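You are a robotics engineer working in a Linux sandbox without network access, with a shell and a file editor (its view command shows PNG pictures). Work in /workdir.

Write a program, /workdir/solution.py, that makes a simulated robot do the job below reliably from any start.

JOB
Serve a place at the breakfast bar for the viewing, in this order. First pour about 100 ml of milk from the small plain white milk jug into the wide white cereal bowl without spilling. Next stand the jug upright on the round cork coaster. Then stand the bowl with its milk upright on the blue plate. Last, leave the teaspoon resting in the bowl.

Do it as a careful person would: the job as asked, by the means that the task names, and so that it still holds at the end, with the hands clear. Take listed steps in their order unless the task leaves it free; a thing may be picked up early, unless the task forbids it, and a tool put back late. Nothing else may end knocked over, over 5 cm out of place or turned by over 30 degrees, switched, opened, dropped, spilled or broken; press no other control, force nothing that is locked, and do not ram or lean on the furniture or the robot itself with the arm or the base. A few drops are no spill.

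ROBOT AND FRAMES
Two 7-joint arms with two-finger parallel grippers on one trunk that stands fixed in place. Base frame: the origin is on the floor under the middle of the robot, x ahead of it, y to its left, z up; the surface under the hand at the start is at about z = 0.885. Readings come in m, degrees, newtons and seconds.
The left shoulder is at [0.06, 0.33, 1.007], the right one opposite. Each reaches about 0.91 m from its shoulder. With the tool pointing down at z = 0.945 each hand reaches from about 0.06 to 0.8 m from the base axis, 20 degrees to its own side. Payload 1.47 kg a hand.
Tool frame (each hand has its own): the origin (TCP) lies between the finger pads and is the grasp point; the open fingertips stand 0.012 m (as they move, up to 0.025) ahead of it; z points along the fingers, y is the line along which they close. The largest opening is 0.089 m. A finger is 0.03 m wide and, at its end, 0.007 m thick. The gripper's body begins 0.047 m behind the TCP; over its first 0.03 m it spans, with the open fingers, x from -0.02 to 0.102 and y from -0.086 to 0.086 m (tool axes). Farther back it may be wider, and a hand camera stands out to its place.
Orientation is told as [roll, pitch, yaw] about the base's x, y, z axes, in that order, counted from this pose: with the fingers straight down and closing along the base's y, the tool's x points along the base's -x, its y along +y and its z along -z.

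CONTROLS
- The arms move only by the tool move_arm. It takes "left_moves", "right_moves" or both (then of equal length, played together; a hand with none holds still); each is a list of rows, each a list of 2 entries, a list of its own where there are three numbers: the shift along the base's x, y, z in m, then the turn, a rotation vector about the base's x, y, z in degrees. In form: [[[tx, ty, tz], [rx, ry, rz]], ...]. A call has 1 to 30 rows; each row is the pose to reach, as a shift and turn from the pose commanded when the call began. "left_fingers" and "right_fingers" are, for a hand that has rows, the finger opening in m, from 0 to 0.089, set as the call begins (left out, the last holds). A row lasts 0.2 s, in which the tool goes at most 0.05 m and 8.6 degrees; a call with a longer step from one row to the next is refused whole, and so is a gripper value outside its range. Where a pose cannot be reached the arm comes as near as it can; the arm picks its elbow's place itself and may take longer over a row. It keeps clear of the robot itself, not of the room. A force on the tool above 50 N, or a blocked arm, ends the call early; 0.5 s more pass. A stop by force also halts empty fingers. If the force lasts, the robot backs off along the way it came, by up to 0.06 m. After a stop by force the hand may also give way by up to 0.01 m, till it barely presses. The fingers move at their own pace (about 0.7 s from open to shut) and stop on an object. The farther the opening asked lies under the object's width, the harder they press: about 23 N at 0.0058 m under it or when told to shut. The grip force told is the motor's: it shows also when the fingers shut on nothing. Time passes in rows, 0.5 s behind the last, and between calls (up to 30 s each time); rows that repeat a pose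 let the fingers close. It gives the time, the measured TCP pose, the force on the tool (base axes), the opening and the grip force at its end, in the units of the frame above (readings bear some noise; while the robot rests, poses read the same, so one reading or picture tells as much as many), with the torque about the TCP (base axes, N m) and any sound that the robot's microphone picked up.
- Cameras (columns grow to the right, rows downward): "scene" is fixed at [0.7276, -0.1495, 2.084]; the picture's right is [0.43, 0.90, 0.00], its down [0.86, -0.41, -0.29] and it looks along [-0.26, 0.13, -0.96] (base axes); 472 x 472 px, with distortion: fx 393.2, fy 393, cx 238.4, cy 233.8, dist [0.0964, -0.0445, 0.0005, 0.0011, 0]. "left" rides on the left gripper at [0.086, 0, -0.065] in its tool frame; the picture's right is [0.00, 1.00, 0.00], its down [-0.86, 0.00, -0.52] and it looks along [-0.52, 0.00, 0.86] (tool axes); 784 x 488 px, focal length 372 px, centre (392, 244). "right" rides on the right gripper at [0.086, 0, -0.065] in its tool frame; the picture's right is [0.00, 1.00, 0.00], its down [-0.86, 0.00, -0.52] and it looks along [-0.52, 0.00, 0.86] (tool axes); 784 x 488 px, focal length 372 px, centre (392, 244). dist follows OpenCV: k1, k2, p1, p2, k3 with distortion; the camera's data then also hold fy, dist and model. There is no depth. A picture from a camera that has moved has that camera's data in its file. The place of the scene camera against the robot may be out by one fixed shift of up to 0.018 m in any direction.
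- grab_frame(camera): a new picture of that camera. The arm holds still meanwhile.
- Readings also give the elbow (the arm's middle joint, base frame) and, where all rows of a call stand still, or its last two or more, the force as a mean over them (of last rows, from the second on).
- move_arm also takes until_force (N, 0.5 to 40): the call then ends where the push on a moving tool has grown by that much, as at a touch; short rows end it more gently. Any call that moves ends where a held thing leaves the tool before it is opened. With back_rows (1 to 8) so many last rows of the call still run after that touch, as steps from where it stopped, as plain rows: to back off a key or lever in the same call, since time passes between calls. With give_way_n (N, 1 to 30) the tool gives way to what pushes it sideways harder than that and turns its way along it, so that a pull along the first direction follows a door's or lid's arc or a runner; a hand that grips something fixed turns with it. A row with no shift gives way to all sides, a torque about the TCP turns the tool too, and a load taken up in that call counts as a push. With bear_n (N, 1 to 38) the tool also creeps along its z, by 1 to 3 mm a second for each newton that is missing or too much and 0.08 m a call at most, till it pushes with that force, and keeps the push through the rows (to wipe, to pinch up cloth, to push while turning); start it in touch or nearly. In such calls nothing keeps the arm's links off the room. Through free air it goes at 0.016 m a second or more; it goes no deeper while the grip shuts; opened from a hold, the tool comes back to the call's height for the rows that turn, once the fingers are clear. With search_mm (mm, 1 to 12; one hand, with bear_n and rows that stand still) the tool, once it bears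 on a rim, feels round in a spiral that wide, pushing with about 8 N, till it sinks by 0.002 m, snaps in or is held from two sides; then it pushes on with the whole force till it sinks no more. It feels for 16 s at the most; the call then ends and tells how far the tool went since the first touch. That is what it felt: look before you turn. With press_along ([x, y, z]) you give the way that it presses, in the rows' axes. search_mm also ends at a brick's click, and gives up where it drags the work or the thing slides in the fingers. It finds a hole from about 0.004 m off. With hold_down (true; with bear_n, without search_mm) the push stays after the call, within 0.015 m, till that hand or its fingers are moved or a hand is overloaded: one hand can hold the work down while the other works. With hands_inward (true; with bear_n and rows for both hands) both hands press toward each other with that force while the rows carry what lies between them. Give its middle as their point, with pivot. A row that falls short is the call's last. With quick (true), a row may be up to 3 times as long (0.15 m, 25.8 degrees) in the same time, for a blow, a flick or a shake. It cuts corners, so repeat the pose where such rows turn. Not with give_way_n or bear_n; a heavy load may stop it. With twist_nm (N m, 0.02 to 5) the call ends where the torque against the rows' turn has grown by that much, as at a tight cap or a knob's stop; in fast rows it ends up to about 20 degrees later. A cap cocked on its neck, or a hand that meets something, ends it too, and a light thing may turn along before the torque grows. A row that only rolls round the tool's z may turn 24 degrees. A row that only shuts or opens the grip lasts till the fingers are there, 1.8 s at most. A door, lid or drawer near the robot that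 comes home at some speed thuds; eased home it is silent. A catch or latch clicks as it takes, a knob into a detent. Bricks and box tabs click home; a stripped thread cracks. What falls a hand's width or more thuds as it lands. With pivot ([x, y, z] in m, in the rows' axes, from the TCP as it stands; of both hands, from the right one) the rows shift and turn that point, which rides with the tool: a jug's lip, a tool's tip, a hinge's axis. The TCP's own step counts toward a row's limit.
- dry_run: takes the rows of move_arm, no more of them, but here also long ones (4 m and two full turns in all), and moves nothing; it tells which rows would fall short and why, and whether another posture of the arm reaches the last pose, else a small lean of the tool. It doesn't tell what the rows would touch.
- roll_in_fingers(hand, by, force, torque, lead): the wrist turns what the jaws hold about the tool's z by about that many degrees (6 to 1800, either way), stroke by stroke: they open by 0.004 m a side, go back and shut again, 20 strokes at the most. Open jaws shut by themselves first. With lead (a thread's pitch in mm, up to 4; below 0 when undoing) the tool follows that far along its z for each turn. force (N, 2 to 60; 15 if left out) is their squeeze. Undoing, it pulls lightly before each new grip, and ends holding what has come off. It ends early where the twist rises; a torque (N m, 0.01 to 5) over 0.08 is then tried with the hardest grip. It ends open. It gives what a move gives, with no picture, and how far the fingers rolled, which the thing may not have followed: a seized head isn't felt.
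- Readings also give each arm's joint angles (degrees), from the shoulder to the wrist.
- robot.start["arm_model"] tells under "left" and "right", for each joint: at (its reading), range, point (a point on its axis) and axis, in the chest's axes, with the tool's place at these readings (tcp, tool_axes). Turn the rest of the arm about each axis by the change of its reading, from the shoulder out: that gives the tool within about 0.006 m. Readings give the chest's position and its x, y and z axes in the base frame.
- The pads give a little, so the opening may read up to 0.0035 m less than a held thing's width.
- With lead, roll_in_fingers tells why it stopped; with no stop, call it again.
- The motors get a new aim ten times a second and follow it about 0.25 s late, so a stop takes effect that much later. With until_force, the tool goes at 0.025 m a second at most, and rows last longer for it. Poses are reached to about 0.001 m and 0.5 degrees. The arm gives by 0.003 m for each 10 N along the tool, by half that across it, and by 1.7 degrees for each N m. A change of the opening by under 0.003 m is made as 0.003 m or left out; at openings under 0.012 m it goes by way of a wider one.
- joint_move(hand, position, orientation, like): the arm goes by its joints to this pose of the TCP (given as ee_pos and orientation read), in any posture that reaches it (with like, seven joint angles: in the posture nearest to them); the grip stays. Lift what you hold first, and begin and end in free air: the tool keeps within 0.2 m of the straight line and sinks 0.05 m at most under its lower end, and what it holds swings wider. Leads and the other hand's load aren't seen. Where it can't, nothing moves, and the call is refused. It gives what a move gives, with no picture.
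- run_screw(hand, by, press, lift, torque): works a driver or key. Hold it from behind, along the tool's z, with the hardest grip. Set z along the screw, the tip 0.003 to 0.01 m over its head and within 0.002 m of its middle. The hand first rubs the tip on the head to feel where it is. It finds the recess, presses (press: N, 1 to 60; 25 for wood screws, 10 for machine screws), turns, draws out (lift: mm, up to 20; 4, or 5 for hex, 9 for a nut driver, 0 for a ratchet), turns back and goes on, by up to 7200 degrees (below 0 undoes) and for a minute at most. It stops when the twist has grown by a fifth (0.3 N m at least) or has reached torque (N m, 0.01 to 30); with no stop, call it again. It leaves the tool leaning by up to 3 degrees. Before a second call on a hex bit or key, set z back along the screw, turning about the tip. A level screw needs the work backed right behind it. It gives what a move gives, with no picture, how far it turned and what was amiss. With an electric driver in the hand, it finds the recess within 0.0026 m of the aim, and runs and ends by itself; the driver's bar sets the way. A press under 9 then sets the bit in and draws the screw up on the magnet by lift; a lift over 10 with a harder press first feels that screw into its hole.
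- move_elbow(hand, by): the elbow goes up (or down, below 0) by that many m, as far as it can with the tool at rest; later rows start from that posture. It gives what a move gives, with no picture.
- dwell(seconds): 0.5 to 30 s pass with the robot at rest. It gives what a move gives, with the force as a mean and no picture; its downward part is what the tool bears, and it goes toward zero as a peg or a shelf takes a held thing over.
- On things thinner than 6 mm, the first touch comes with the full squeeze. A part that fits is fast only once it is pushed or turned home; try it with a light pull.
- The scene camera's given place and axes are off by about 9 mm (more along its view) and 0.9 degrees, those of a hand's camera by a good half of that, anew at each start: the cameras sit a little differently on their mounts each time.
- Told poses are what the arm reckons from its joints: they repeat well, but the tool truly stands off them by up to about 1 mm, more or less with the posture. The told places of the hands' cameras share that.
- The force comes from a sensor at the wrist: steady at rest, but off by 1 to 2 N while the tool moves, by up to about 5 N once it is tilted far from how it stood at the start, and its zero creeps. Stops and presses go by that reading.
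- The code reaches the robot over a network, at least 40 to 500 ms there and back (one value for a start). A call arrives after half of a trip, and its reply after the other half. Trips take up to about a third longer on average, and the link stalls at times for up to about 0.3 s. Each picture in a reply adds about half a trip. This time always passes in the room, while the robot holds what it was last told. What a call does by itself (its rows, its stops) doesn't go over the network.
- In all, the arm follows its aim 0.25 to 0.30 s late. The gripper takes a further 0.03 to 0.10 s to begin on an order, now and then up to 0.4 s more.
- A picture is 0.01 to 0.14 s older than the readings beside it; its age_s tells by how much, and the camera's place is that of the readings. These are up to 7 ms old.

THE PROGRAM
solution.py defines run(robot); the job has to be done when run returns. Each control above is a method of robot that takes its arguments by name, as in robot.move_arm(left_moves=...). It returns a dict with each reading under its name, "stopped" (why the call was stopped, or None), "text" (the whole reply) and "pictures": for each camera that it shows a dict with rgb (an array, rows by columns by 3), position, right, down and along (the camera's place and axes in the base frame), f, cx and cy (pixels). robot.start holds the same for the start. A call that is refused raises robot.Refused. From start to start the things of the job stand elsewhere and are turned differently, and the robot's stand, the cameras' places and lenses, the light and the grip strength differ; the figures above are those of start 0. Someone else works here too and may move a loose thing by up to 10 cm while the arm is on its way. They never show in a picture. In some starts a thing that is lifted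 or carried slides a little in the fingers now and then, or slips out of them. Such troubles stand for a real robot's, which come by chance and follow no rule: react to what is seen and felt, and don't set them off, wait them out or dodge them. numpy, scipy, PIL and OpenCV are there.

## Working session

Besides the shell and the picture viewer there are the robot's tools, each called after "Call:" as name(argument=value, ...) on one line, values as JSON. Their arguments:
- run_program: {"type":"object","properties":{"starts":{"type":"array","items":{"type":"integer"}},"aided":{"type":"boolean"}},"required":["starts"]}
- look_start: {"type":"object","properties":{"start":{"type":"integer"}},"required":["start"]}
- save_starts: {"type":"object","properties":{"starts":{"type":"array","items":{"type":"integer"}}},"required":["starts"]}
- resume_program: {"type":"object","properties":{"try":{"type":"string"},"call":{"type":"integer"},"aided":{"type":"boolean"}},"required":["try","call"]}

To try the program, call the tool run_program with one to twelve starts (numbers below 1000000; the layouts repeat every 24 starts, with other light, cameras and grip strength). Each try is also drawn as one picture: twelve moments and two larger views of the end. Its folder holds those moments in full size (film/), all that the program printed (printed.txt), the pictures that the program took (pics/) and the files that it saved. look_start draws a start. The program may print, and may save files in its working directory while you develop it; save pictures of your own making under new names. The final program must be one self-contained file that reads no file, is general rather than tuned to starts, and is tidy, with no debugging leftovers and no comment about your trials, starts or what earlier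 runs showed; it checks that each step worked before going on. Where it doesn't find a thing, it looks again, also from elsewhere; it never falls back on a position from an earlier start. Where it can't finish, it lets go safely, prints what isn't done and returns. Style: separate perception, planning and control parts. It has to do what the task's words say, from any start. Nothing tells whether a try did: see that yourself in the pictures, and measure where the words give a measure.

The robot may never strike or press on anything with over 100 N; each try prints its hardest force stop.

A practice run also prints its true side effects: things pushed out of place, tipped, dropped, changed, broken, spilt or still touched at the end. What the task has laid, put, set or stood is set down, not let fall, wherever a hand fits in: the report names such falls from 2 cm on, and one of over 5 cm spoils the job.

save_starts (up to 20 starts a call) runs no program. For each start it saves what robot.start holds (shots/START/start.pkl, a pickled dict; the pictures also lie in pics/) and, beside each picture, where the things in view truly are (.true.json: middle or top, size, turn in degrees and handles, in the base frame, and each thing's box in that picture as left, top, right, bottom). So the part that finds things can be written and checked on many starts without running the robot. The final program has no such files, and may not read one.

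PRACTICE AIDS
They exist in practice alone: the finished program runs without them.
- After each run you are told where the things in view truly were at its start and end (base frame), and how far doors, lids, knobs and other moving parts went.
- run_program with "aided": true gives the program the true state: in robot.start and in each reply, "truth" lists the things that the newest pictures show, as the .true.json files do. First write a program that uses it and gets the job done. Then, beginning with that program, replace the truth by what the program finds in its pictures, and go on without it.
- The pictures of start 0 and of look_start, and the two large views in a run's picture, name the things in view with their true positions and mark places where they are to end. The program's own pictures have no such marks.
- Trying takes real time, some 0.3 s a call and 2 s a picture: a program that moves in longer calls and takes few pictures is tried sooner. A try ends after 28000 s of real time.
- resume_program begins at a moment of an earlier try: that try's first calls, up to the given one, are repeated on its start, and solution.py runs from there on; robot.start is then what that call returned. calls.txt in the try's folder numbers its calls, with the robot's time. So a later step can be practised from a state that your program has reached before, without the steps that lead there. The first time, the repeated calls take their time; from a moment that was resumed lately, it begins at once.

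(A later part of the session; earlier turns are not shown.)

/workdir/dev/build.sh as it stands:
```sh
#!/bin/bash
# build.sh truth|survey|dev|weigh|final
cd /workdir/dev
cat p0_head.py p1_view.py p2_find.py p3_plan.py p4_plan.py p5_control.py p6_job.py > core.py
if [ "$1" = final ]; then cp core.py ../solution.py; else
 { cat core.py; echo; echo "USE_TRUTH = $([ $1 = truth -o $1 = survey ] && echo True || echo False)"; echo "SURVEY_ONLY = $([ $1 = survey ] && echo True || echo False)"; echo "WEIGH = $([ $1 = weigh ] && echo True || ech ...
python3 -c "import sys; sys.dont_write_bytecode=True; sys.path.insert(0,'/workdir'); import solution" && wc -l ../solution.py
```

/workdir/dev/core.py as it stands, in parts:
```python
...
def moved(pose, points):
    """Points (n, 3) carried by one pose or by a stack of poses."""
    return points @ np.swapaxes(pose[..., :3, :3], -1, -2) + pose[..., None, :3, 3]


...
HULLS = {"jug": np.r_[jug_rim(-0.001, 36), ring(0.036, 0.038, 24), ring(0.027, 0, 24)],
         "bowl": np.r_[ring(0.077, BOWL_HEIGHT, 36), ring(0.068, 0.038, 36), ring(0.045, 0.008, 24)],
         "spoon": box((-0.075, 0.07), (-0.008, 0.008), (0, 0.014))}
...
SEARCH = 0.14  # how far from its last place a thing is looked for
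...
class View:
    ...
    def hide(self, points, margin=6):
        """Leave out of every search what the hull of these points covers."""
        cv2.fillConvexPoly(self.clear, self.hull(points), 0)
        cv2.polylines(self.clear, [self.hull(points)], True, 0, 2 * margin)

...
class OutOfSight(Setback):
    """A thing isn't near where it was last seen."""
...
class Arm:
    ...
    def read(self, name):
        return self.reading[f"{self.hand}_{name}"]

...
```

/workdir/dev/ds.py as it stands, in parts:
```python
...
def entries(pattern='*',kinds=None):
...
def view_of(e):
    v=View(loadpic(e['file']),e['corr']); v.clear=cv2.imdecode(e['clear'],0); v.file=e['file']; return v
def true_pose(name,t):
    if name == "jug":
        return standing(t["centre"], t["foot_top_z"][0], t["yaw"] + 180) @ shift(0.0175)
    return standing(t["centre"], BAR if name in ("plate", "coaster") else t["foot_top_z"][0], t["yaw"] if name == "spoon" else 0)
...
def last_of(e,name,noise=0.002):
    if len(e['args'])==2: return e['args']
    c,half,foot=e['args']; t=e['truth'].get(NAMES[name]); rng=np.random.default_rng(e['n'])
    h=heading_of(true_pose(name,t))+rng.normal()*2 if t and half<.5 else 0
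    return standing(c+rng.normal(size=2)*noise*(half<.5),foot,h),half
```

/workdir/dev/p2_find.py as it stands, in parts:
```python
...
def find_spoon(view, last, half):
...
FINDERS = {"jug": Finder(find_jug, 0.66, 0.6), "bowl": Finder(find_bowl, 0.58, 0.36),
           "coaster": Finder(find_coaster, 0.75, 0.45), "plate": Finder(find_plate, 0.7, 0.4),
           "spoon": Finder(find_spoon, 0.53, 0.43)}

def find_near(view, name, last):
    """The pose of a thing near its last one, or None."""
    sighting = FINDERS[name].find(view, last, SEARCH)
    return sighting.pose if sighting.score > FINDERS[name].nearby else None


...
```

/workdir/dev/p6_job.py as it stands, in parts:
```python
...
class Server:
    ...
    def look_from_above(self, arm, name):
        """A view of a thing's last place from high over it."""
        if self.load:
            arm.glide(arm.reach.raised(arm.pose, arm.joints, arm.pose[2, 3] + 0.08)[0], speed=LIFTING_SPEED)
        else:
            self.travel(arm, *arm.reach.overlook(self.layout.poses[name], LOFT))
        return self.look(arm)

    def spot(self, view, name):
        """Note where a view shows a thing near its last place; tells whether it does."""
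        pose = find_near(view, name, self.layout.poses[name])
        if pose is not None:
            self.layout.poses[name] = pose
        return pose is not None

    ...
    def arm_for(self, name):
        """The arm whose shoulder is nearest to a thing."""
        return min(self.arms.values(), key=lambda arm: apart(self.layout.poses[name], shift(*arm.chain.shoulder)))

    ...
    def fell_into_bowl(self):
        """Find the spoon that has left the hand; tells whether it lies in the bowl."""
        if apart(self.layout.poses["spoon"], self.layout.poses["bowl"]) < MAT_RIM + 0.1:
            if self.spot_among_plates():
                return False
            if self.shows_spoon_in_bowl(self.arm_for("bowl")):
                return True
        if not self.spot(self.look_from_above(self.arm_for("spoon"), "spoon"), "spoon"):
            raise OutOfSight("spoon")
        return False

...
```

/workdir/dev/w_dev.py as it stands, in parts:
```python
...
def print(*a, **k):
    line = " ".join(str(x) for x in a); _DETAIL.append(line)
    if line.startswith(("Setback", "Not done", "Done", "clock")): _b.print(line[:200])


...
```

```bash
cd /workdir/dev; export OMP_NUM_THREADS=1 OPENBLAS_NUM_THREADS=1; cat ds.py; grep -h "spoon:" ../runs/03*/detail.txt | awk '{print}' | grep -E "MISS" | head -60
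```

```text
import glob,pickle,os,sys,time,json
import numpy as np,cv2
from util import loadpic
NAMES = {"jug": "milk jug", "bowl": "cereal bowl", "coaster": "coaster", "plate": "side plate", "spoon": "teaspoon"}
def load_core():
    g={}
    exec(''.join(open(f'/workdir/dev/{p}.py').read() for p in ['p0_head','p1_view','p2_find','p3_plan','p4_plan']),g); return g
globals().update(load_core())
np.set_printoptions(precision=4,suppress=True,linewidth=170)
def pics(run):
    return [x for x in sorted(glob.glob(run+'/pics/*.png'),key=lambda p:int(os.path.basename(p).split('_')[0])) if '/000_' not in x]
def entries(pattern='*',kinds=None):
    for run in sorted(glob.glob('/workdir/runs/'+pattern)):
        if not os.path.exists(run+'/log.pkl'): continue
        P=pics(run)
        for e in pickle.load(open(run+'/log.pkl','rb')):
            if kinds and e['kind'] not in kinds: continue
            e['run']=run; e['name']=os.path.basename(run)
            if 'n' in e:
                if e['n']>len(P): continue
                e['file']=P[e['n']-1]
            yield e
def view_of(e):
    v=View(loadpic(e['file']),e['corr']); v.clear=cv2.imdecode(e['clear'],0); v.file=e['file']; return v
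def true_pose(name,t):
    if name == "jug":
        return standing(t["centre"], t["foot_top_z"][0], t["yaw"] + 180) @ shift(0.0175)
    return standing(t["centre"], BAR if name in ("plate", "coaster") else t["foot_top_z"][0], t["yaw"] if name == "spoon" else 0)
def draw(v,items,file=None):
    im=cv2.cvtColor(loadpic(v.file)['rgb'],cv2.COLOR_RGB2BGR).copy()
    im[v.clear==0]=im[v.clear==0]//2+np.array([40,0,0],np.uint8)
    for pts,col in items:
        for p in v.pixels(pts): cv2.circle(im,(int(round(p[0]*8)),int(round(p[1]*8))),8,col,-1,cv2.LINE_AA,3)
    return im
def sheet(ims,out,cols=3,scale=0.65):
    ims=[cv2.resize(i,None,fx=scale,fy=scale,interpolation=cv2.INTER_AREA) for i in ims]
    h=max(i.shape[0] for i in ims); w=max(i.shape[1] for i in ims)
    S=np.zeros((h*((len(ims)+cols-1)//cols),w*cols,3),np.uint8)
    for k,i in enumerate(ims):
        if i.ndim==2: i=cv2.cvtColor(i,cv2.COLOR_GRAY2BGR)
        S[k//cols*h:k//cols*h+i.shape[0],k%cols*w:k%cols*w+i.shape[1]]=i
    cv2.imwrite('/workdir/pics/'+out,S)
def crop(v,c,half,pts=(),size=240,stretch=True,text=''):
    im=cv2.cvtColor(loadpic(v.file)['rgb'],cv2.COLOR_RGB2BGR)
    p=v.pixels(c); r=half/v.grain(c); k=size/2/r
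    M=np.array([[k,0,size/2-k*p[0]],[0,k,size/2-k*p[1]]]); o=cv2.warpAffine(im,M,(size,size),flags=cv2.INTER_CUBIC)
    if stretch:
        m=cv2.warpAffine(v.clear,M,(size,size))>0; lo,hi=np.percentile(o[m],[10,99]) if m.any() else (0,255); o=np.clip((o-lo*.9)*255/(hi-lo*.9),0,255).astype(np.uint8).copy()
    for P,col in pts:
        for q in (v.pixels(P) if P.shape[1]==3 else P)@M[:,:2].T+M[:,2]: cv2.circle(o,tuple(np.round(q).astype(int)),0,col,-1)
    cv2.putText(o,text,(2,12),0,.42,(0,0,255),1)
    return o

def last_of(e,name,noise=0.002):
    if len(e['args'])==2: return e['args']
    c,half,foot=e['args']; t=e['truth'].get(NAMES[name]); rng=np.random.default_rng(e['n'])
    h=heading_of(true_pose(name,t))+rng.normal()*2 if t and half<.5 else 0
    return standing(c+rng.normal(size=2)*noise*(half<.5),foot,h),half
   [199] pic51 spoon: MISS (0.5019,-0.0709,0.885) h18 s0.21 d68 err [ 23.9 -67.9 -13. ] -143
   [202] pic52 spoon: MISS (0.4900,-0.0662,0.885) h16 s0.27 d62 err [ 12.  -63.2 -13. ] -145
   [238] pic68 spoon: MISS (0.4932,-0.0736,0.885) h21 s0.22 d70 err [ 15.2 -70.6 -13. ] -140
   [241] pic69 spoon: MISS (0.4899,-0.0665,0.885) h16 s0.27 d62 err [ 11.9 -63.5 -13. ] -145
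   [277] pic85 spoon: MISS (0.4930,-0.0730,0.885) h21 s0.22 d69 err [ 15. -70. -13.] -140
   [280] pic86 spoon: MISS (0.4896,-0.0664,0.885) h16 s0.28 d62 err [ 11.6 -63.4 -13. ] -145
   [182] pic42 spoon: MISS (0.6823,0.2121,0.885) h-1 s0.43 d20 err [-2.7 -1.9  3. ] 9
   [210] pic48 spoon: MISS (0.6849,0.2184,0.885) h-1 s0.36 d4 err [-1.1  5.4  3. ] -5
   [218] pic50 spoon: MISS (0.6852,0.2124,0.885) h6 s0.31 d1 err [-0.8 -0.6  3. ] 2
   [226] pic52 spoon: MISS (0.6851,0.2118,0.885) h6 s0.36 d1 err [-0.9 -1.2  3. ] 2
   [234] pic54 spoon: MISS (0.6850,0.2121,0.885) h6 s0.37 d1 err [-1.  -0.9  3. ] 2
   [242] pic56 spoon: MISS (0.6852,0.2119,0.885) h7 s0.36 d1 err [-0.8 -1.1  3. ] 3
   [250] pic58 spoon: MISS (0.6853,0.2120,0.885) h7 s0.32 d1 err [-0.7 -1.   3. ] 3
   [258] pic60 spoon: MISS (0.6849,0.2120,0.885) h6 s0.33 d1 err [-1.1 -1.   3. ] 2
   [266] pic62 spoon: MISS (0.6846,0.2122,0.885) h6 s0.33 d1 err [-1.4 -0.8  3. ] 2
   [274] pic64 spoon: MISS (0.6814,0.2115,0.885) h5 s0.32 d3 err [-4.6 -1.5  3. ] 1
   [282] pic66 spoon: MISS (0.6848,0.2122,0.885) h6 s0.35 d1 err [-1.2 -0.8  3. ] 2
   [290] pic68 spoon: MISS (0.6822,0.2115,0.885) h5 s0.31 d2 err [-3.8 -1.5  3. ] 1
   [294] pic69 spoon: MISS (0.6837,0.2127,0.885) h5 s0.43 d0 err [-2.3 -0.3  3. ] 1
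   [331] pic85 spoon: MISS (0.6850,0.2123,0.885) h6 s0.34 d1 err [-1.  -0.7  3. ] 2
   [339] pic87 spoon: MISS (0.6840,0.2122,0.885) h5 s0.35 d0 err [-2.  -0.8  3. ] 1
   [343] pic88 spoon: MISS (0.6837,0.2123,0.885) h5 s0.42 d0 err [-2.3 -0.7  3. ] 1
   [368] pic98 spoon: MISS (0.6840,0.2125,0.885) h6 s0.34 d1 err [-2.  -0.5  3. ] 2
   [372] pic99 spoon: MISS (0.6849,0.2121,0.885) h5 s0.43 d1 err [-1.1 -0.9  3. ] 1
   [386] pic104 spoon: MISS (0.6853,0.2127,0.885) h6 s0.32 d1 err [-0.7 -0.3  3. ] 2
   [390] pic105 spoon: MISS (0.6844,0.2121,0.885) h5 s0.41 d2 err [-1.6 -0.9  3. ] 1
   [404] pic110 spoon: MISS (0.6848,0.2126,0.885) h6 s0.35 d1 err [-1.2 -0.4  3. ] 2
   [412] pic112 spoon: MISS (0.6837,0.2126,0.885) h5 s0.33 d1 err [-2.3 -0.4  3. ] 1
   [420] pic114 spoon: MISS (0.6851,0.2126,0.885) h7 s0.32 d0 err [-0.9 -0.4  3. ] 3
   [428] pic116 spoon: MISS (0.6847,0.2124,0.885) h6 s0.31 d1 err [-1.3 -0.6  3. ] 2
   [436] pic118 spoon: MISS (0.6850,0.2122,0.885) h7 s0.34 d1 err [-1.  -0.8  3. ] 3
   [280] pic55 spoon: MISS (0.4385,0.3956,0.885) h67 s0.27 d12 err [-11.5 -15.4  16. ] -4
   [290] pic58 spoon: MISS (0.4379,0.3954,0.885) h67 s0.27 d12 err [-12.1 -15.6  16. ] -4
   [300] pic61 spoon: MISS (0.4387,0.3953,0.885) h69 s0.27 d7 err [-11.3 -15.7  16. ] -2
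   [310] pic64 spoon: MISS (0.4382,0.3940,0.885) h68 s0.28 d8 err [-11.8 -17.   16. ] -3
   [320] pic67 spoon: MISS (0.4405,0.3942,0.885) h72 s0.30 d9 err [ -9.5 -16.8  16. ] 1
   [330] pic70 spoon: MISS (0.4379,0.3943,0.885) h68 s0.29 d8 err [-12.1 -16.7  16. ] -3
   [340] pic73 spoon: MISS (0.4402,0.3912,0.885) h77 s0.29 d10 err [ -9.8 -19.8  16. ] 6
   [350] pic76 spoon: MISS (0.4512,0.4237,0.885) h70 s0.26 d24 err [ 1.2 12.7 16. ] -1
   [360] pic79 spoon: MISS (0.4381,0.3941,0.885) h70 s0.32 d7 err [-11.9 -16.9  16. ] -1
   [370] pic82 spoon: MISS (0.4379,0.3941,0.885) h70 s0.32 d8 err [-12.1 -16.9  16. ] -1
   [380] pic85 spoon: MISS (0.4378,0.3945,0.885) h70 s0.32 d9 err [-12.2 -16.5  16. ] -1
   [390] pic88 spoon: MISS (0.4511,0.4230,0.885) h70 s0.26 d24 err [ 1.1 12.  16. ] -1
   [398] pic90 spoon: MISS (0.4420,0.4002,0.885) h71 s0.42 d11 err [ -8.  -10.8  16. ] 0
   [408] pic93 spoon: MISS (0.4392,0.3946,0.885) h70 s0.28 d11 err [-10.8 -16.4  16. ] -1
   [418] pic96 spoon: MISS (0.4511,0.4228,0.885) h70 s0.30 d18 err [ 1.1 11.8 16. ] -1
   [428] pic99 spoon: MISS (0.4412,0.3972,0.885) h79 s0.29 d9 err [ -8.8 -13.8  16. ] 8
   [438] pic102 spoon: MISS (0.4383,0.3955,0.885) h69 s0.29 d11 err [-11.7 -15.5  16. ] -2
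   [448] pic105 spoon: MISS (0.4398,0.3945,0.885) h69 s0.30 d11 err [-10.2 -16.5  16. ] -2
   [456] pic107 spoon: MISS (0.4422,0.4006,0.885) h72 s0.43 d11 err [ -7.8 -10.4  16. ] 1
   [466] pic110 spoon: MISS (0.4514,0.4230,0.885) h70 s0.30 d18 err [ 1.4 12.  16. ] -1
   [476] pic113 spoon: MISS (0.4403,0.3934,0.885) h72 s0.27 d9 err [ -9.7 -17.6  16. ] 1
   [486] pic116 spoon: MISS (0.4382,0.3941,0.885) h70 s0.30 d9 err [-11.8 -16.9  16. ] -1
   [496] pic119 spoon: MISS (0.4383,0.3942,0.885) h69 s0.28 d8 err [-11.7 -16.8  16. ] -2
   [506] pic122 spoon: MISS (0.4379,0.3940,0.885) h68 s0.27 d8 err [-12.1 -17.   16. ] -3
   [516] pic125 spoon: MISS (0.4371,0.3916,0.885) h72 s0.28 d10 err [-12.9 -19.4  16. ] 1
   [526] pic128 spoon: MISS (0.4515,0.4234,0.885) h70 s0.28 d19 err [ 1.5 12.4 16. ] -1
   [536] pic131 spoon: MISS (0.4509,0.4222,0.885) h71 s0.26 d9 err [ 0.9 11.2 16. ] -0
   [546] pic134 spoon: MISS (0.4399,0.3904,0.885) h76 s0.31 d11 err [-10.1 -20.6  16. ] 5
   [237] pic40 spoon: MISS (0.4569,0.2426,0.885) h178 s0.38 d4 err [-2.1  2.6  1. ] 6
```

```bash
cd /workdir/dev; export OMP_NUM_THREADS=1 OPENBLAS_NUM_THREADS=1; ./build.sh dev; time python3 t_plan.py plan.png
```

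```text
2244 ../solution.py
1 r(p24,90)c6.5[0.56 s1.7]  |CO r(p24,90)c2.3[0.13 s2.1]  |B r(p70,80)c0.3[0.45 s0.4]  |S l(p90,180)c2.1[0.22 s1.4]  5s
0 l(p24,-90)c3.5[0.26 s2.0]  |CO l(p24,-90)c0.5[0.38 s0.5]  |B r(p70,-60)c0.3[0.45 s0.2]  |S l(p90,180)c1.3[0.18 s1.1]  5s
2 r(p24,90)c4.7[0.68 s2.0]  |CO r(p24,90)c1.4[0.27 s1.3]  |B r(p70,-60)c0.2[0.38 s0.2]  |S l(p90,180)c1.7[0.08 s1.4]  4s
3 l(p24,90)c7.2[0.54 s1.2]  |CO l(p24,90)c4.3[0.26 s2.2]  |B r(p70,-60)c0.2[0.31 s0.1]  |S l(p75,0)c2.4[0.14 s1.4]  6s
5 l(p18,90)c3.8[0.64 s2.0]  |CO l(p18,90)c1.5[0.35 s1.4]  |B r(p70,-60)c0.3[0.31 s0.2]  |S l(p75,0)c1.6[0.11 s0.9]  6s
4 r(p43,160)c11.4stop(0.74,-0.16,-120)[0.20 s2.0] l(p24,90)c3.8[0.69 s1.7]  |CO l(p24,90)c1.3[0.42 s1.3]  |B l(p70,-120)c0.3[0.39 s0.2]  |S l(p75,180)c2.5[0.08 s2.0]  16s
6 l(p33,140)c12.6stop(0.74,0.02,-105)[0.19 s0.6] l(p18,90)c4.4[0.51 s1.4]  |CO l(p18,90)c1.9[0.45 s1.8]  |B l(p70,-100)c0.3[0.40 s0.2]  |S l(p90,180)c1.4[0.22 s0.8]  15s
7 BOWL(0.64,-0.18) l(p18,-90)c4.6[0.41 s3.6]  |CO l(p18,-90)c0.6[0.10 s0.6]  |B r(p70,-40)c0.3[0.48 s0.4]  |S l(p75,0)c4.1[0.21 s0.9]  7s
8 l(p18,90)c2.8[0.64 s1.6]  |CO l(p18,90)c0.9[0.30 s0.8]  |B r(p70,80)c0.3[0.33 s0.2]  |S l(p90,180)c2.5[0.20 s1.7]  4s
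9 l(p43,0)c11.0stop(0.78,0.00,0)[0.50 s0.5] r(p24,90)c6.5[0.81 s1.8]  |CO r(p24,90)c2.9[0.52 s3.2]  |B r(p70,-80)c0.3[0.44 s0.2]  |S l(p90,180)c1.6[0.08 s1.2]  20s
10 r(p18,-90)c11.1stop(0.82,-0.14,90)[0.10 s0.7] r(p24,-90)c6.1[0.43 s2.0]  |CO r(p24,-90)c3.1[0.44 s2.9]  |B r(p70,-80)c0.3[0.43 s0.2]  |S l(p90,180)c1.1[0.00 s0.8]  17s
11 r(p43,-160)c12.3stop(0.78,-0.22,120)[0.02 s0.7] r(p12,-90)c6.5[0.94 s2.6]  |CO r(p12,-90)c1.4[0.38 s1.5]  |B r(p70,-100)c0.3[0.36 s0.2]  |S r(p75,0)c2.0[0.21 s1.2]  16s
13 l(p43,0)c7.4stop(0.78,0.04,-45)[0.00 s0.3] l(p18,90)c3.2[0.62 s1.7]  |CO l(p18,90)c1.2[0.34 s1.1]  |B r(p70,-40)c0.3[0.36 s0.2]  |S l(p90,180)c1.2[0.07 s1.1]  14s
12 BOWL(0.76,-0.30) r(p43,-20)c10.7stop(0.64,-0.18,120)[0.26 s0.7] r(p18,-90)c4.6[0.41 s2.2]  |CO r(p18,-90)c1.6[0.19 s1.4]  |B r(p70,-40)c0.3[0.49 s0.3]  |S l(p75,0)c2.5[0.11 s0.8]  38s
15 l(p24,90)c6.5[0.50 s2.4]  |CO l(p24,90)c2.9[0.44 s1.3]  |B l(p70,-0)c0.4[0.45 s0.3]  |S l(p90,180)c1.2[0.17 s0.8]  5s
14 l(p43,0)c9.2stop(0.84,0.06,-15)[0.01 s0.3] r(p24,90)c5.0[0.85 s1.9]  |CO r(p24,90)c1.4[0.34 s1.3]  |B r(p70,40)c0.3[0.51 s0.2]  |S l(p75,0)c1.8[0.18 s1.3]  16s
17 l(p18,90)c3.6[0.74 s1.9]  |CO l(p18,90)c1.2[0.56 s1.5]  |B l(p70,-120)c0.3[0.29 s0.2]  |S l(p90,180)c1.3[0.02 s1.0]  6s
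16 l(p43,180)c9.8stop(0.68,-0.04,-165)[0.18 s0.4] l(p24,90)c4.5[0.40 s2.0]  |CO l(p24,90)c1.5[0.34 s1.6]  |B l(p70,-120)c0.3[0.37 s0.2]  |S l(p75,0)c2.0[0.05 s0.9]  18s
18 l(p33,-20)c8.9stop(0.82,-0.04,15)[0.15 s0.8] l(p24,-90)c2.8[0.33 s0.9]  |CO l(p24,-90)c0.8[0.28 s0.6]  |B r(p70,60)c0.3[0.44 s0.2]  |S l(p90,180)c2.2[0.17 s1.4]  20s
19 r(p33,-20)c10.7stop(0.84,-0.14,75)[0.01 s0.3] r(p12,-90)c5.5[0.54 s1.8]  |CO r(p12,-90)c2.3[0.32 s2.2]  |B r(p70,-120)c0.4[0.46 s0.3]  |S l(p75,0)c2.1[0.21 s0.7]  17s
20 l(p43,140)c12.0stop(0.70,-0.06,-120)[0.19 s0.4] l(p18,90)c4.7[0.49 s1.6]  |CO l(p18,90)c3.0[0.20 s2.9]  |B r(p70,-80)c0.3[0.40 s0.2]  |S l(p90,180)c2.0[0.18 s1.0]  18s
21 l(p43,20)c11.7stop(0.54,-0.26,-15)[0.38 s1.8] r(p24,90)c2.9[0.46 s1.2]  |CO r(p24,90)c0.8[0.37 s0.8]  |B r(p70,-120)c0.4[0.46 s0.2]  |S l(p90,180)c1.8[0.20 s1.3]  20s
23 r(p33,-140)c13.7stop(0.42,-0.16,30)[0.45 s1.0] r(p18,90)c2.6[0.07 s1.0]  |CO r(p18,90)c1.2[0.55 s1.0]  |B l(p70,-120)c0.3[0.44 s0.2]  |S l(p75,180)c4.9[0.14 s2.2]  32s
22 l(p24,90)c14.4[0.57 s1.4]  |CO l(p24,90)c9.5stop(0.56,-0.24,180)[0.26 s1.4] r(p24,-90)c3.8[0.16 s1.1]  |B r(p70,-80)c0.3[0.44 s0.2]  |S l(p75,0)c2.0[0.11 s0.6]  47s
real	3m10.773s
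user	6m5.920s
sys	0m3.122s
```

```bash
cd /workdir/dev; cat t_false.py; cat > t_spf.py <<'EOF'
from ds import *
from multiprocessing import Pool
def one(e):
    v=view_of(e); t=e['truth'].get('teaspoon')
    last,half=last_of(e,'spoon')
    out=[]
    if t:
        T=true_pose('spoon',t)
        v.hide(moved(T,HULLS['spoon']),margin=12)
    s=find_spoon(v,last,SEARCH)
    return s.score,e['name'],e['n']
if __name__=='__main__':
    E=[e for e in entries('03[0-59]*',['spoon']) if e['args'][1]<.5]
    print(len(E))
    E=E[::max(1,len(E)//120)]
    with Pool(2) as p: R=p.map(one,E)
    print(sorted([(round(float(a),2),b,c) for a,b,c in R])[::-1][:15])
EOF
export OMP_NUM_THREADS=1 OPENBLAS_NUM_THREADS=1; time python3 t_spf.py
```

```text
from ds import *
name=sys.argv[1]; R=pickle.load(open(f'/tmp/find_{name}.pkl','rb'))
O={'jug':JUG_OUTLINE,'bowl':BOWL_OUTLINE,'spoon':SPOON_OUTLINE,'plate':PLATE_OUTLINE,'coaster':COASTER_OUTLINE}[name]
ims=[]
for o in sorted(R,key=lambda o:-o['false'])[:int(sys.argv[2])]:
    e=[x for x in entries(o['name'],[name]) if x['n']==o['n']][-1]; v=view_of(e); P=o['fpose']
    px=projected(v,O,P)[0]
    ims.append(crop(v,P[:3,3]+(0,0,O.points[:,2].max()),.11,[(px+d,(0,0,255)) for d in ((0,0),(.4,0),(0,.4))],size=300,stretch=False,text=f"{o['name'][4:]}:{o['n']} {o['false']:.2f}"))
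sheet(ims,'a.png',6,1)
124
[(0.4, '035_start84', 44), (0.39, '039_start94', 14), (0.37, '039_start92', 19), (0.37, '035_start84', 45), (0.36, '033_start82', 35), (0.36, '032_start22', 45), (0.35, '033_start76', 38), (0.35, '030_start5', 69), (0.34, '035_start84', 42), (0.34, '030_start5', 86), (0.34, '030_start5', 52), (0.32, '030_start2', 28), (0.29, '035_start84', 38), (0.29, '030_start5', 30), (0.28, '035_start87', 27)]
real	0m59.615s
user	1m54.977s
sys	0m1.175s
```

```bash
cd /workdir/dev; mkdir -p old6; cp p*.py w_dev.py old6/; python3 - <<'EOF'
import re
def sub(f,a,b):
    s=open(f).read(); assert s.count(a)==1,(f,a,s.count(a)); open(f,'w').write(s.replace(a,b))
sub('p2_find.py','''def find_near(view, name, last):
    """The pose of a thing near its last one, or None."""
    sighting = FINDERS[name].find(view, last, SEARCH)
    return sighting.pose if sighting.score > FINDERS[name].nearby else None
''','''def find_near(view, name, last, leniency=0.0):
    """The pose of a thing near its last one, or None."""
    sighting = FINDERS[name].find(view, last, SEARCH)
    return sighting.pose if sighting.score > FINDERS[name].nearby - leniency else None
''')
sub('p6_job.py','''    def spot(self, view, name):
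        """Note where a view shows a thing near its last place; tells whether it does."""
        pose = find_near(view, name, self.layout.poses[name])
''','''    def spot(self, view, name, leniency=0.0):
        """Note where a view shows a thing near its last place; tells whether it does."""
        pose = find_near(view, name, self.layout.poses[name], leniency)
''')
sub('p6_job.py','''        if not self.spot(self.look_from_above(self.arm_for("spoon"), "spoon"), "spoon"):
            raise OutOfSight("spoon")
''','''        view = self.look_from_above(self.arm_for("spoon"), "spoon")
        if not self.spot(view, "spoon", leniency=0.05):  # it may have rolled over
            raise OutOfSight("spoon")
''')
EOF
./build.sh dev
```

```text
2245 ../solution.py
```

Call:
run_program(starts=[97,98,99,100,101,102], aided=true)

```text
start 97: the program ran to its end; ended at 325 s after 153 calls; force stops 0; side effects: none; picture: runs/040_start97/film.png
truly, at the start (base frame, m): milk jug middle [0.828, 0.052, 0.935], turned 163.0 degrees; cereal bowl middle [0.493, -0.233, 0.919], turned -105.0 degrees; coaster middle [0.698, -0.133, 0.888], turned 100.0 degrees; side plate middle [0.35, 0.165, 0.903], turned -90.0 degrees; teaspoon middle [0.209, 0.582, 0.892], turned 75.0 degrees; dinner plate middle [0.35, 0.165, 0.899], turned -90.0 degrees; round place mat middle [0.35, 0.165, 0.886], turned -90.0 degrees
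truly, at the end (base frame, m): milk jug middle [0.696, -0.12, 0.941], turned 135.0 degrees; cereal bowl middle [0.35, 0.167, 0.932], turned -64.0 degrees; coaster middle [0.698, -0.133, 0.888], turned 100.0 degrees; side plate middle [0.35, 0.165, 0.903], turned -90.0 degrees; teaspoon middle [0.34, 0.195, 0.945], turned -77.0 degrees
truly, parts that move: tap lever turns from 0 (shut) to 50 (open) degrees: 0 at the start, 0 to 0 on the way, 0 at the end
Done, with about 106 ml of milk in the bowl
[R8] gj14.8 held@9:turn11 [h9] ml0/0.11 r118w46 ml27/0.68 r41w71 ml106/0.76 [h7] spoon@29:moved56 nopick pick8 streak0.38
clock 324.6 calls 153 pics 35 cpu 44

start 98: the program ran to its end; ended at 283 s after 146 calls; force stops 0; side effects: none; picture: runs/040_start98/film.png
truly, at the start (base frame, m): milk jug middle [0.683, 0.126, 0.935], turned -163.0 degrees; cereal bowl middle [0.568, -0.252, 0.919], turned -43.0 degrees; coaster middle [0.921, -0.199, 0.888], turned -8.0 degrees; side plate middle [0.4, 0.065, 0.903], turned -90.0 degrees; teaspoon middle [0.382, 0.368, 0.892], turned 86.0 degrees; round place mat middle [0.4, 0.755, 0.887], turned -90.0 degrees; teacup middle [0.645, 0.51, 0.92], turned 110.0 degrees; tap lever middle [0.69, 0.645, 0.966], turned to 0.0 degrees (shut 0.0, open 50.0); washing-up liquid pump middle [0.638, 0.83, 1.043], slid to -0.0 (shut 0.0, open 0.013); washing-up liquid bottle middle [0.625, 0.83, 0.946], turned -90.0 degrees; dinner plate middle [0.4, 0.065, 0.899], turned -90.0 degrees; teacup middle [0.645, 0.3, 0.92], turned -110.0 degrees; teapot lid middle [0.76, 0.403, 0.992], turned -90.0 degrees; round place mat middle [0.4, 0.065, 0.886], turned -90.0 degrees
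truly, at the end (base frame, m): milk jug middle [0.917, -0.186, 0.941], turned 116.0 degrees; cereal bowl middle [0.4, 0.066, 0.932], turned 2.0 degrees; coaster middle [0.921, -0.199, 0.888], turned -8.0 degrees; side plate middle [0.4, 0.065, 0.903], turned -90.0 degrees; teaspoon middle [0.4, 0.097, 0.946], turned -88.0 degrees
truly, parts that move: tap lever turns from 0 (shut) to 50 (open) degrees: 0 at the start, 0 to 0 on the way, 0 at the end; washing-up liquid pump slides from 0 (shut) to 13 (open) mm: -0 at the start, -0 to -0 on the way, -0 at the end
Done, with about 104 ml of milk in the bowl
[R4] [h5] ml0/0.07 gj15.6 r119w46 [h6] ml19/0.74 r34w61 ml104/0.80 [h5] gb12.8 pick8 streak0.33
clock 282.8 calls 146 pics 35 cpu 42

start 99: the program ran to its end; ended at 332 s after 181 calls; force stops 0; side effects: none; picture: runs/040_start99/film.png
truly, at the start (base frame, m): milk jug middle [0.838, -0.06, 0.935], turned 72.0 degrees; cereal bowl middle [0.52, -0.26, 0.919], turned 89.0 degrees; coaster middle [0.794, -0.234, 0.888], turned 26.0 degrees; side plate middle [0.45, 0.015, 0.903], turned -90.0 degrees; teaspoon middle [0.317, 0.353, 0.892], turned 80.0 degrees; dinner plate middle [0.45, 0.015, 0.899], turned -90.0 degrees; round place mat middle [0.45, 0.015, 0.886], turned -90.0 degrees
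truly, at the end (base frame, m): milk jug middle [0.797, -0.218, 0.941], turned 81.0 degrees; cereal bowl middle [0.452, 0.015, 0.932], turned 134.0 degrees; coaster middle [0.794, -0.234, 0.888], turned 26.0 degrees; side plate middle [0.45, 0.015, 0.903], turned -90.0 degrees; teaspoon middle [0.438, 0.047, 0.946], turned -68.0 degrees
Done, with about 98 ml of milk in the bowl
[L7] ml0/0.09 r124w3 ml0/0.07 gj16.0 r42w71 gj15.2 [h5] ml81/0.76 gj14.4 r22w36 ml89/0.78 r10w27 [h5] ml98/0.78 [h3] pick8 streak0.33
clock 331.9 calls 181 pics 41 cpu 45

start 100: the program ran to its end; ended at 392 s after 187 calls; force stops 0; side effects: none; picture: runs/040_start100/film.png
truly, at the start (base frame, m): milk jug middle [0.934, -0.22, 0.935], turned 41.0 degrees; cereal bowl middle [0.327, -0.018, 0.919], turned -178.0 degrees; coaster middle [0.636, -0.266, 0.888], turned -64.0 degrees; side plate middle [0.647, 0.152, 0.903], turned -135.0 degrees; teaspoon middle [0.74, 0.46, 0.892], turned -170.0 degrees
truly, at the end (base frame, m): milk jug middle [0.644, -0.248, 0.941], turned 59.0 degrees; cereal bowl middle [0.648, 0.151, 0.932], turned -117.0 degrees; coaster middle [0.636, -0.267, 0.888], turned -64.0 degrees; side plate middle [0.647, 0.152, 0.903], turned -135.0 degrees; teaspoon middle [0.656, 0.184, 0.946], turned -106.0 degrees
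Done, with about 96 ml of milk in the bowl
[R11stop] [L4] gj15.9 [h3] ml0/0.03 r127w9 ml0/0.03 r36w101 gj15.3 ml81/0.77 gj14.7 slid [h4] ml81/0.78 r16w20 ml96/0.79 [h2] gb12.9 pick7 streak0.42
clock 391.4 calls 187 pics 42 cpu 55

start 101: the program ran to its end; ended at 283 s after 143 calls; force stops 0; side effects: none; picture: runs/040_start101/film.png
truly, at the start (base frame, m): milk jug middle [0.755, -0.033, 0.935], turned 123.0 degrees; cereal bowl middle [0.43, -0.267, 0.919], turned 140.0 degrees; coaster middle [0.783, -0.204, 0.888], turned 155.0 degrees; side plate middle [0.45, 0.015, 0.903], turned -90.0 degrees; teaspoon middle [0.384, 0.366, 0.892], turned -93.0 degrees; dinner plate middle [0.45, 0.015, 0.899], turned -90.0 degrees; round place mat middle [0.45, 0.015, 0.886], turned -90.0 degrees
truly, at the end (base frame, m): milk jug middle [0.782, -0.189, 0.941], turned 88.0 degrees; cereal bowl middle [0.45, 0.015, 0.932], turned -175.0 degrees; coaster middle [0.783, -0.204, 0.888], turned 155.0 degrees; side plate middle [0.45, 0.015, 0.903], turned -90.0 degrees; teaspoon middle [0.445, 0.045, 0.945], turned -81.0 degrees
truly, parts that move: tap lever turns from 0 (shut) to 50 (open) degrees: 0 at the start, 0 to 0 on the way, 0 at the end
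Done, with about 98 ml of milk in the bowl
[L4] ml0/0.03 r125w11 ml15/0.72 r40w79 ml98/0.77 [h1] pick8 streak0.26
clock 283.4 calls 143 pics 33 cpu 42

start 102: the program ran to its end; ended at 374 s after 186 calls; force stops 0; side effects: none; picture: runs/040_start102/film.png
truly, at the start (base frame, m): milk jug middle [0.911, 0.14, 0.935], turned 41.0 degrees; cereal bowl middle [0.404, -0.247, 0.919], turned -65.0 degrees; coaster middle [0.882, -0.043, 0.888], turned -86.0 degrees; side plate middle [0.5, 0.115, 0.903], turned -90.0 degrees; teaspoon middle [0.528, 0.582, 0.892], turned -20.0 degrees; dinner plate middle [0.5, 0.115, 0.899], turned -90.0 degrees; round place mat middle [0.5, 0.115, 0.886], turned -90.0 degrees
truly, at the end (base frame, m): milk jug middle [0.881, -0.027, 0.941], turned 90.0 degrees; cereal bowl middle [0.501, 0.115, 0.932], turned -49.0 degrees; coaster middle [0.882, -0.043, 0.888], turned -86.0 degrees; side plate middle [0.5, 0.115, 0.903], turned -90.0 degrees; teaspoon middle [0.504, 0.148, 0.946], turned -94.0 degrees
truly, parts that move: tap lever turns from 0 (shut) to 50 (open) degrees: 0 at the start, 0 to 0 on the way, 0 at the end; washing-up liquid pump slides from 0 (shut) to 13 (open) mm: -0 at the start, -0 to -0 on the way, -0 at the end
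Done, with about 98 ml of milk in the bowl
[L12stop] [L4] held@14:turn15 [h3] ml0/0.06 slid [h3] ml0/0.08 r123w14 ml0/0.04 r37w88 ml80/0.76 r17w36 ml98/0.78 [h2] pick8 streak0.29
clock 374.3 calls 186 pics 42 cpu 57
```

```bash
cd /workdir/dev; ./build.sh dump
```

```text
2245 ../solution.py
```

Call:
run_program(starts=[121,122,123,125,104,111], aided=true)

```text
start 121: the program ran to its end; ended at 217 s after 108 calls; force stops 0; side effects: spilled 107 ml or g; bowl is still touched; something was spilt; picture: runs/041_start121/film.png
truly, at the start (base frame, m): milk jug middle [0.828, 0.052, 0.935], turned 163.0 degrees; cereal bowl middle [0.493, -0.233, 0.919], turned -105.0 degrees; coaster middle [0.698, -0.133, 0.888], turned 100.0 degrees; side plate middle [0.35, 0.165, 0.903], turned -90.0 degrees; teaspoon middle [0.209, 0.582, 0.892], turned 75.0 degrees; dinner plate middle [0.35, 0.165, 0.899], turned -90.0 degrees; round place mat middle [0.35, 0.165, 0.886], turned -90.0 degrees; teacup middle [0.595, 0.4, 0.92], turned -110.0 degrees
truly, at the end (base frame, m): milk jug middle [0.701, -0.114, 0.941], turned 100.0 degrees; cereal bowl middle [0.494, -0.233, 1.033], turned -105.0 degrees; coaster middle [0.698, -0.133, 0.888], turned 100.0 degrees; side plate middle [0.35, 0.165, 0.903], turned -90.0 degrees; teaspoon middle [0.209, 0.582, 0.892], turned 75.0 degrees
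[R7] ml0/0.11 slid [h5] ml0/0.11 r124w6 gj15.6 ml16/0.75 gj14.9 r32w88 [h9] ml106/0.83 [h7] gj14.4
clock 217.4 calls 108 pics 26 cpu 34

start 122: the program ran to its end; ended at 250 s after 108 calls; force stops 0; side effects: spilled 93 ml or g; bowl is still touched; something was spilt; picture: runs/041_start122/film.png
truly, at the start (base frame, m): milk jug middle [0.683, 0.126, 0.935], turned -163.0 degrees; cereal bowl middle [0.568, -0.252, 0.919], turned -43.0 degrees; coaster middle [0.921, -0.199, 0.888], turned -7.0 degrees; side plate middle [0.4, 0.065, 0.903], turned -90.0 degrees; teaspoon middle [0.382, 0.368, 0.892], turned 86.0 degrees; dinner plate middle [0.4, 0.065, 0.899], turned -90.0 degrees; round place mat middle [0.4, 0.065, 0.886], turned -90.0 degrees
truly, at the end (base frame, m): milk jug middle [0.909, -0.184, 0.941], turned 128.0 degrees; cereal bowl middle [0.567, -0.252, 1.03], turned -43.0 degrees; coaster middle [0.921, -0.199, 0.888], turned -7.0 degrees; side plate middle [0.4, 0.065, 0.903], turned -90.0 degrees; teaspoon middle [0.382, 0.368, 0.892], turned 86.0 degrees; dinner plate middle [0.4, 0.065, 0.899], turned -90.0 degrees; round place mat middle [0.4, 0.065, 0.886], turned -90.0 degrees
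Setback right hand to [ 0.54 -0.18  1.05]: out of reach
[R4] ml0/0.15 r124w18 ml10/0.77 r35w84 held@14:turn21 [h6] ml92/0.82 [h4] way104 held@17:turn19 [h1] FAIL
clock 249.4 calls 108 pics 26 cpu 34

start 123: the program ran to its end; ended at 385 s after 172 calls; force stops 0; side effects: spilled 102 ml or g; bowl is still touched; something was spilt; picture: runs/041_start123/film.png
truly, at the start (base frame, m): milk jug middle [0.838, -0.06, 0.935], turned 72.0 degrees; cereal bowl middle [0.52, -0.26, 0.919], turned 89.0 degrees; coaster middle [0.794, -0.234, 0.888], turned 26.0 degrees; side plate middle [0.45, 0.015, 0.903], turned -90.0 degrees; teaspoon middle [0.317, 0.353, 0.892], turned 80.0 degrees; dinner plate middle [0.45, 0.015, 0.899], turned -90.0 degrees; round place mat middle [0.45, 0.015, 0.886], turned -90.0 degrees
truly, at the end (base frame, m): milk jug middle [0.798, -0.217, 0.941], turned 81.0 degrees; cereal bowl middle [0.519, -0.26, 1.03], turned 88.0 degrees; coaster middle [0.794, -0.234, 0.888], turned 26.0 degrees; side plate middle [0.45, 0.015, 0.903], turned -90.0 degrees; teaspoon middle [0.317, 0.353, 0.892], turned 80.0 degrees; dinner plate middle [0.45, 0.015, 0.899], turned -90.0 degrees; round place mat middle [0.45, 0.015, 0.886], turned -90.0 degrees
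Setback right hand to [ 0.49 -0.19  1.05]: out of reach
[L6] ml0/0.03 r125w0 ml0/0.12 gj15.1 slid [h4] gj14.3 [h5] ml0/0.10 r34w94 gj12.7 [h5] gj11.9 ml89/0.74 [L4] [L7] ml91/0.74 gj14.9 held@28:turn12 r25w6 gj14.3 [h9] ml104/0.74 [h4] FAIL
clock 385.3 calls 172 pics 39 cpu 47

start 125: the program ran to its end; ended at 225 s after 103 calls; force stops 0; side effects: spilled 97 ml or g; bowl is still touched; something was spilt; picture: runs/041_start125/film.png
truly, at the start (base frame, m): milk jug middle [0.755, -0.033, 0.935], turned 123.0 degrees; cereal bowl middle [0.43, -0.267, 0.919], turned 140.0 degrees; coaster middle [0.783, -0.204, 0.888], turned 155.0 degrees; side plate middle [0.45, 0.015, 0.903], turned -90.0 degrees; teaspoon middle [0.384, 0.366, 0.892], turned -93.0 degrees; round place mat middle [0.45, 0.705, 0.887], turned -90.0 degrees; teacup middle [0.695, 0.46, 0.92], turned 110.0 degrees; tap lever middle [0.74, 0.594, 0.966], turned to 0.0 degrees (shut 0.0, open 50.0); washing-up liquid pump middle [0.688, 0.78, 1.043], slid to -0.0 (shut 0.0, open 0.013); dinner plate middle [0.45, 0.015, 0.899], turned -90.0 degrees; round place mat middle [0.45, 0.015, 0.886], turned -90.0 degrees; washing-up liquid bottle middle [0.675, 0.78, 0.946], turned -90.0 degrees
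truly, at the end (base frame, m): milk jug middle [0.78, -0.188, 0.941], turned 92.0 degrees; cereal bowl middle [0.429, -0.267, 1.03], turned 140.0 degrees; coaster middle [0.783, -0.204, 0.888], turned 155.0 degrees; side plate middle [0.45, 0.015, 0.903], turned -90.0 degrees; teaspoon middle [0.384, 0.366, 0.892], turned -93.0 degrees; dinner plate middle [0.45, 0.015, 0.899], turned -90.0 degrees; round place mat middle [0.45, 0.015, 0.886], turned -90.0 degrees
truly, parts that move: tap lever turns from 0 (shut) to 50 (open) degrees: 0 at the start, 0 to 0 on the way, 0 at the end; washing-up liquid pump slides from 0 (shut) to 13 (open) mm: -0 at the start, -0 to -0 on the way, -0 at the end
[L4] gj14.3 held@9:turn11 [h3] ml0/0.07 r125w52 ml17/0.71 r43w112 ml96/0.79 [h2]
clock 224.6 calls 103 pics 23 cpu 35

start 104: the program ran to its end; ended at 294 s after 124 calls; force stops 0; side effects: spilled 100 ml or g; bowl is still touched; something was spilt; picture: runs/041_start104/film.png
truly, at the start (base frame, m): milk jug middle [0.746, 0.066, 0.935], turned 141.0 degrees; cereal bowl middle [0.469, -0.216, 0.919], turned -123.0 degrees; coaster middle [0.745, -0.103, 0.888], turned -25.0 degrees; side plate middle [0.35, 0.065, 0.903], turned -90.0 degrees; teaspoon middle [0.225, 0.471, 0.892], turned 104.0 degrees; dinner plate middle [0.35, 0.065, 0.899], turned -90.0 degrees; round place mat middle [0.35, 0.065, 0.886], turned -90.0 degrees; teacup middle [0.595, 0.3, 0.92], turned -110.0 degrees
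truly, at the end (base frame, m): milk jug middle [0.741, -0.091, 0.941], turned 106.0 degrees; cereal bowl middle [0.469, -0.217, 1.03], turned -123.0 degrees; coaster middle [0.745, -0.103, 0.888], turned -25.0 degrees; side plate middle [0.35, 0.065, 0.903], turned -90.0 degrees; teaspoon middle [0.225, 0.471, 0.892], turned 104.0 degrees; dinner plate middle [0.35, 0.065, 0.899], turned -90.0 degrees; round place mat middle [0.35, 0.065, 0.886], turned -90.0 degrees
[L3] ml0/0.05 r125w41 ml19/0.45 slid [h3] ml19/0.49 r44w78 ml91/0.75 r34w10 ml102/0.76 [h1]
clock 294.0 calls 124 pics 27 cpu 38

start 111: the program ran to its end; ended at 231 s after 114 calls; force stops 0; side effects: spilled 93 ml or g; bowl is still touched; something was spilt; picture: runs/041_start111/film.png
truly, at the start (base frame, m): milk jug middle [0.604, 0.252, 0.935], turned 17.0 degrees; cereal bowl middle [0.383, -0.05, 0.919], turned 173.0 degrees; coaster middle [0.831, -0.007, 0.888], turned -39.0 degrees; side plate middle [0.35, 0.365, 0.903], turned -90.0 degrees; teaspoon middle [0.413, 0.776, 0.892], turned -9.0 degrees; dinner plate middle [0.35, 0.365, 0.899], turned -90.0 degrees; round place mat middle [0.35, 0.365, 0.886], turned -90.0 degrees
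truly, at the end (base frame, m): milk jug middle [0.842, 0.005, 0.941], turned 52.0 degrees; cereal bowl middle [0.386, -0.053, 1.031], turned 175.0 degrees; coaster middle [0.831, -0.007, 0.888], turned -39.0 degrees; side plate middle [0.35, 0.365, 0.903], turned -90.0 degrees; teaspoon middle [0.413, 0.776, 0.892], turned -9.0 degrees; dinner plate middle [0.35, 0.365, 0.899], turned -90.0 degrees; round place mat middle [0.35, 0.365, 0.886], turned -90.0 degrees
[L7] ml0/0.08 r125w0 ml0/0.08 gj15.9 slid [h4] gj14.7 ml0/0.07 r31w85 [h4] ml94/0.72 [h2] [h1]
clock 231.3 calls 114 pics 27 cpu 35
```

```bash
cd /workdir/dev; ./build.sh dev
```

```text
2245 ../solution.py
```

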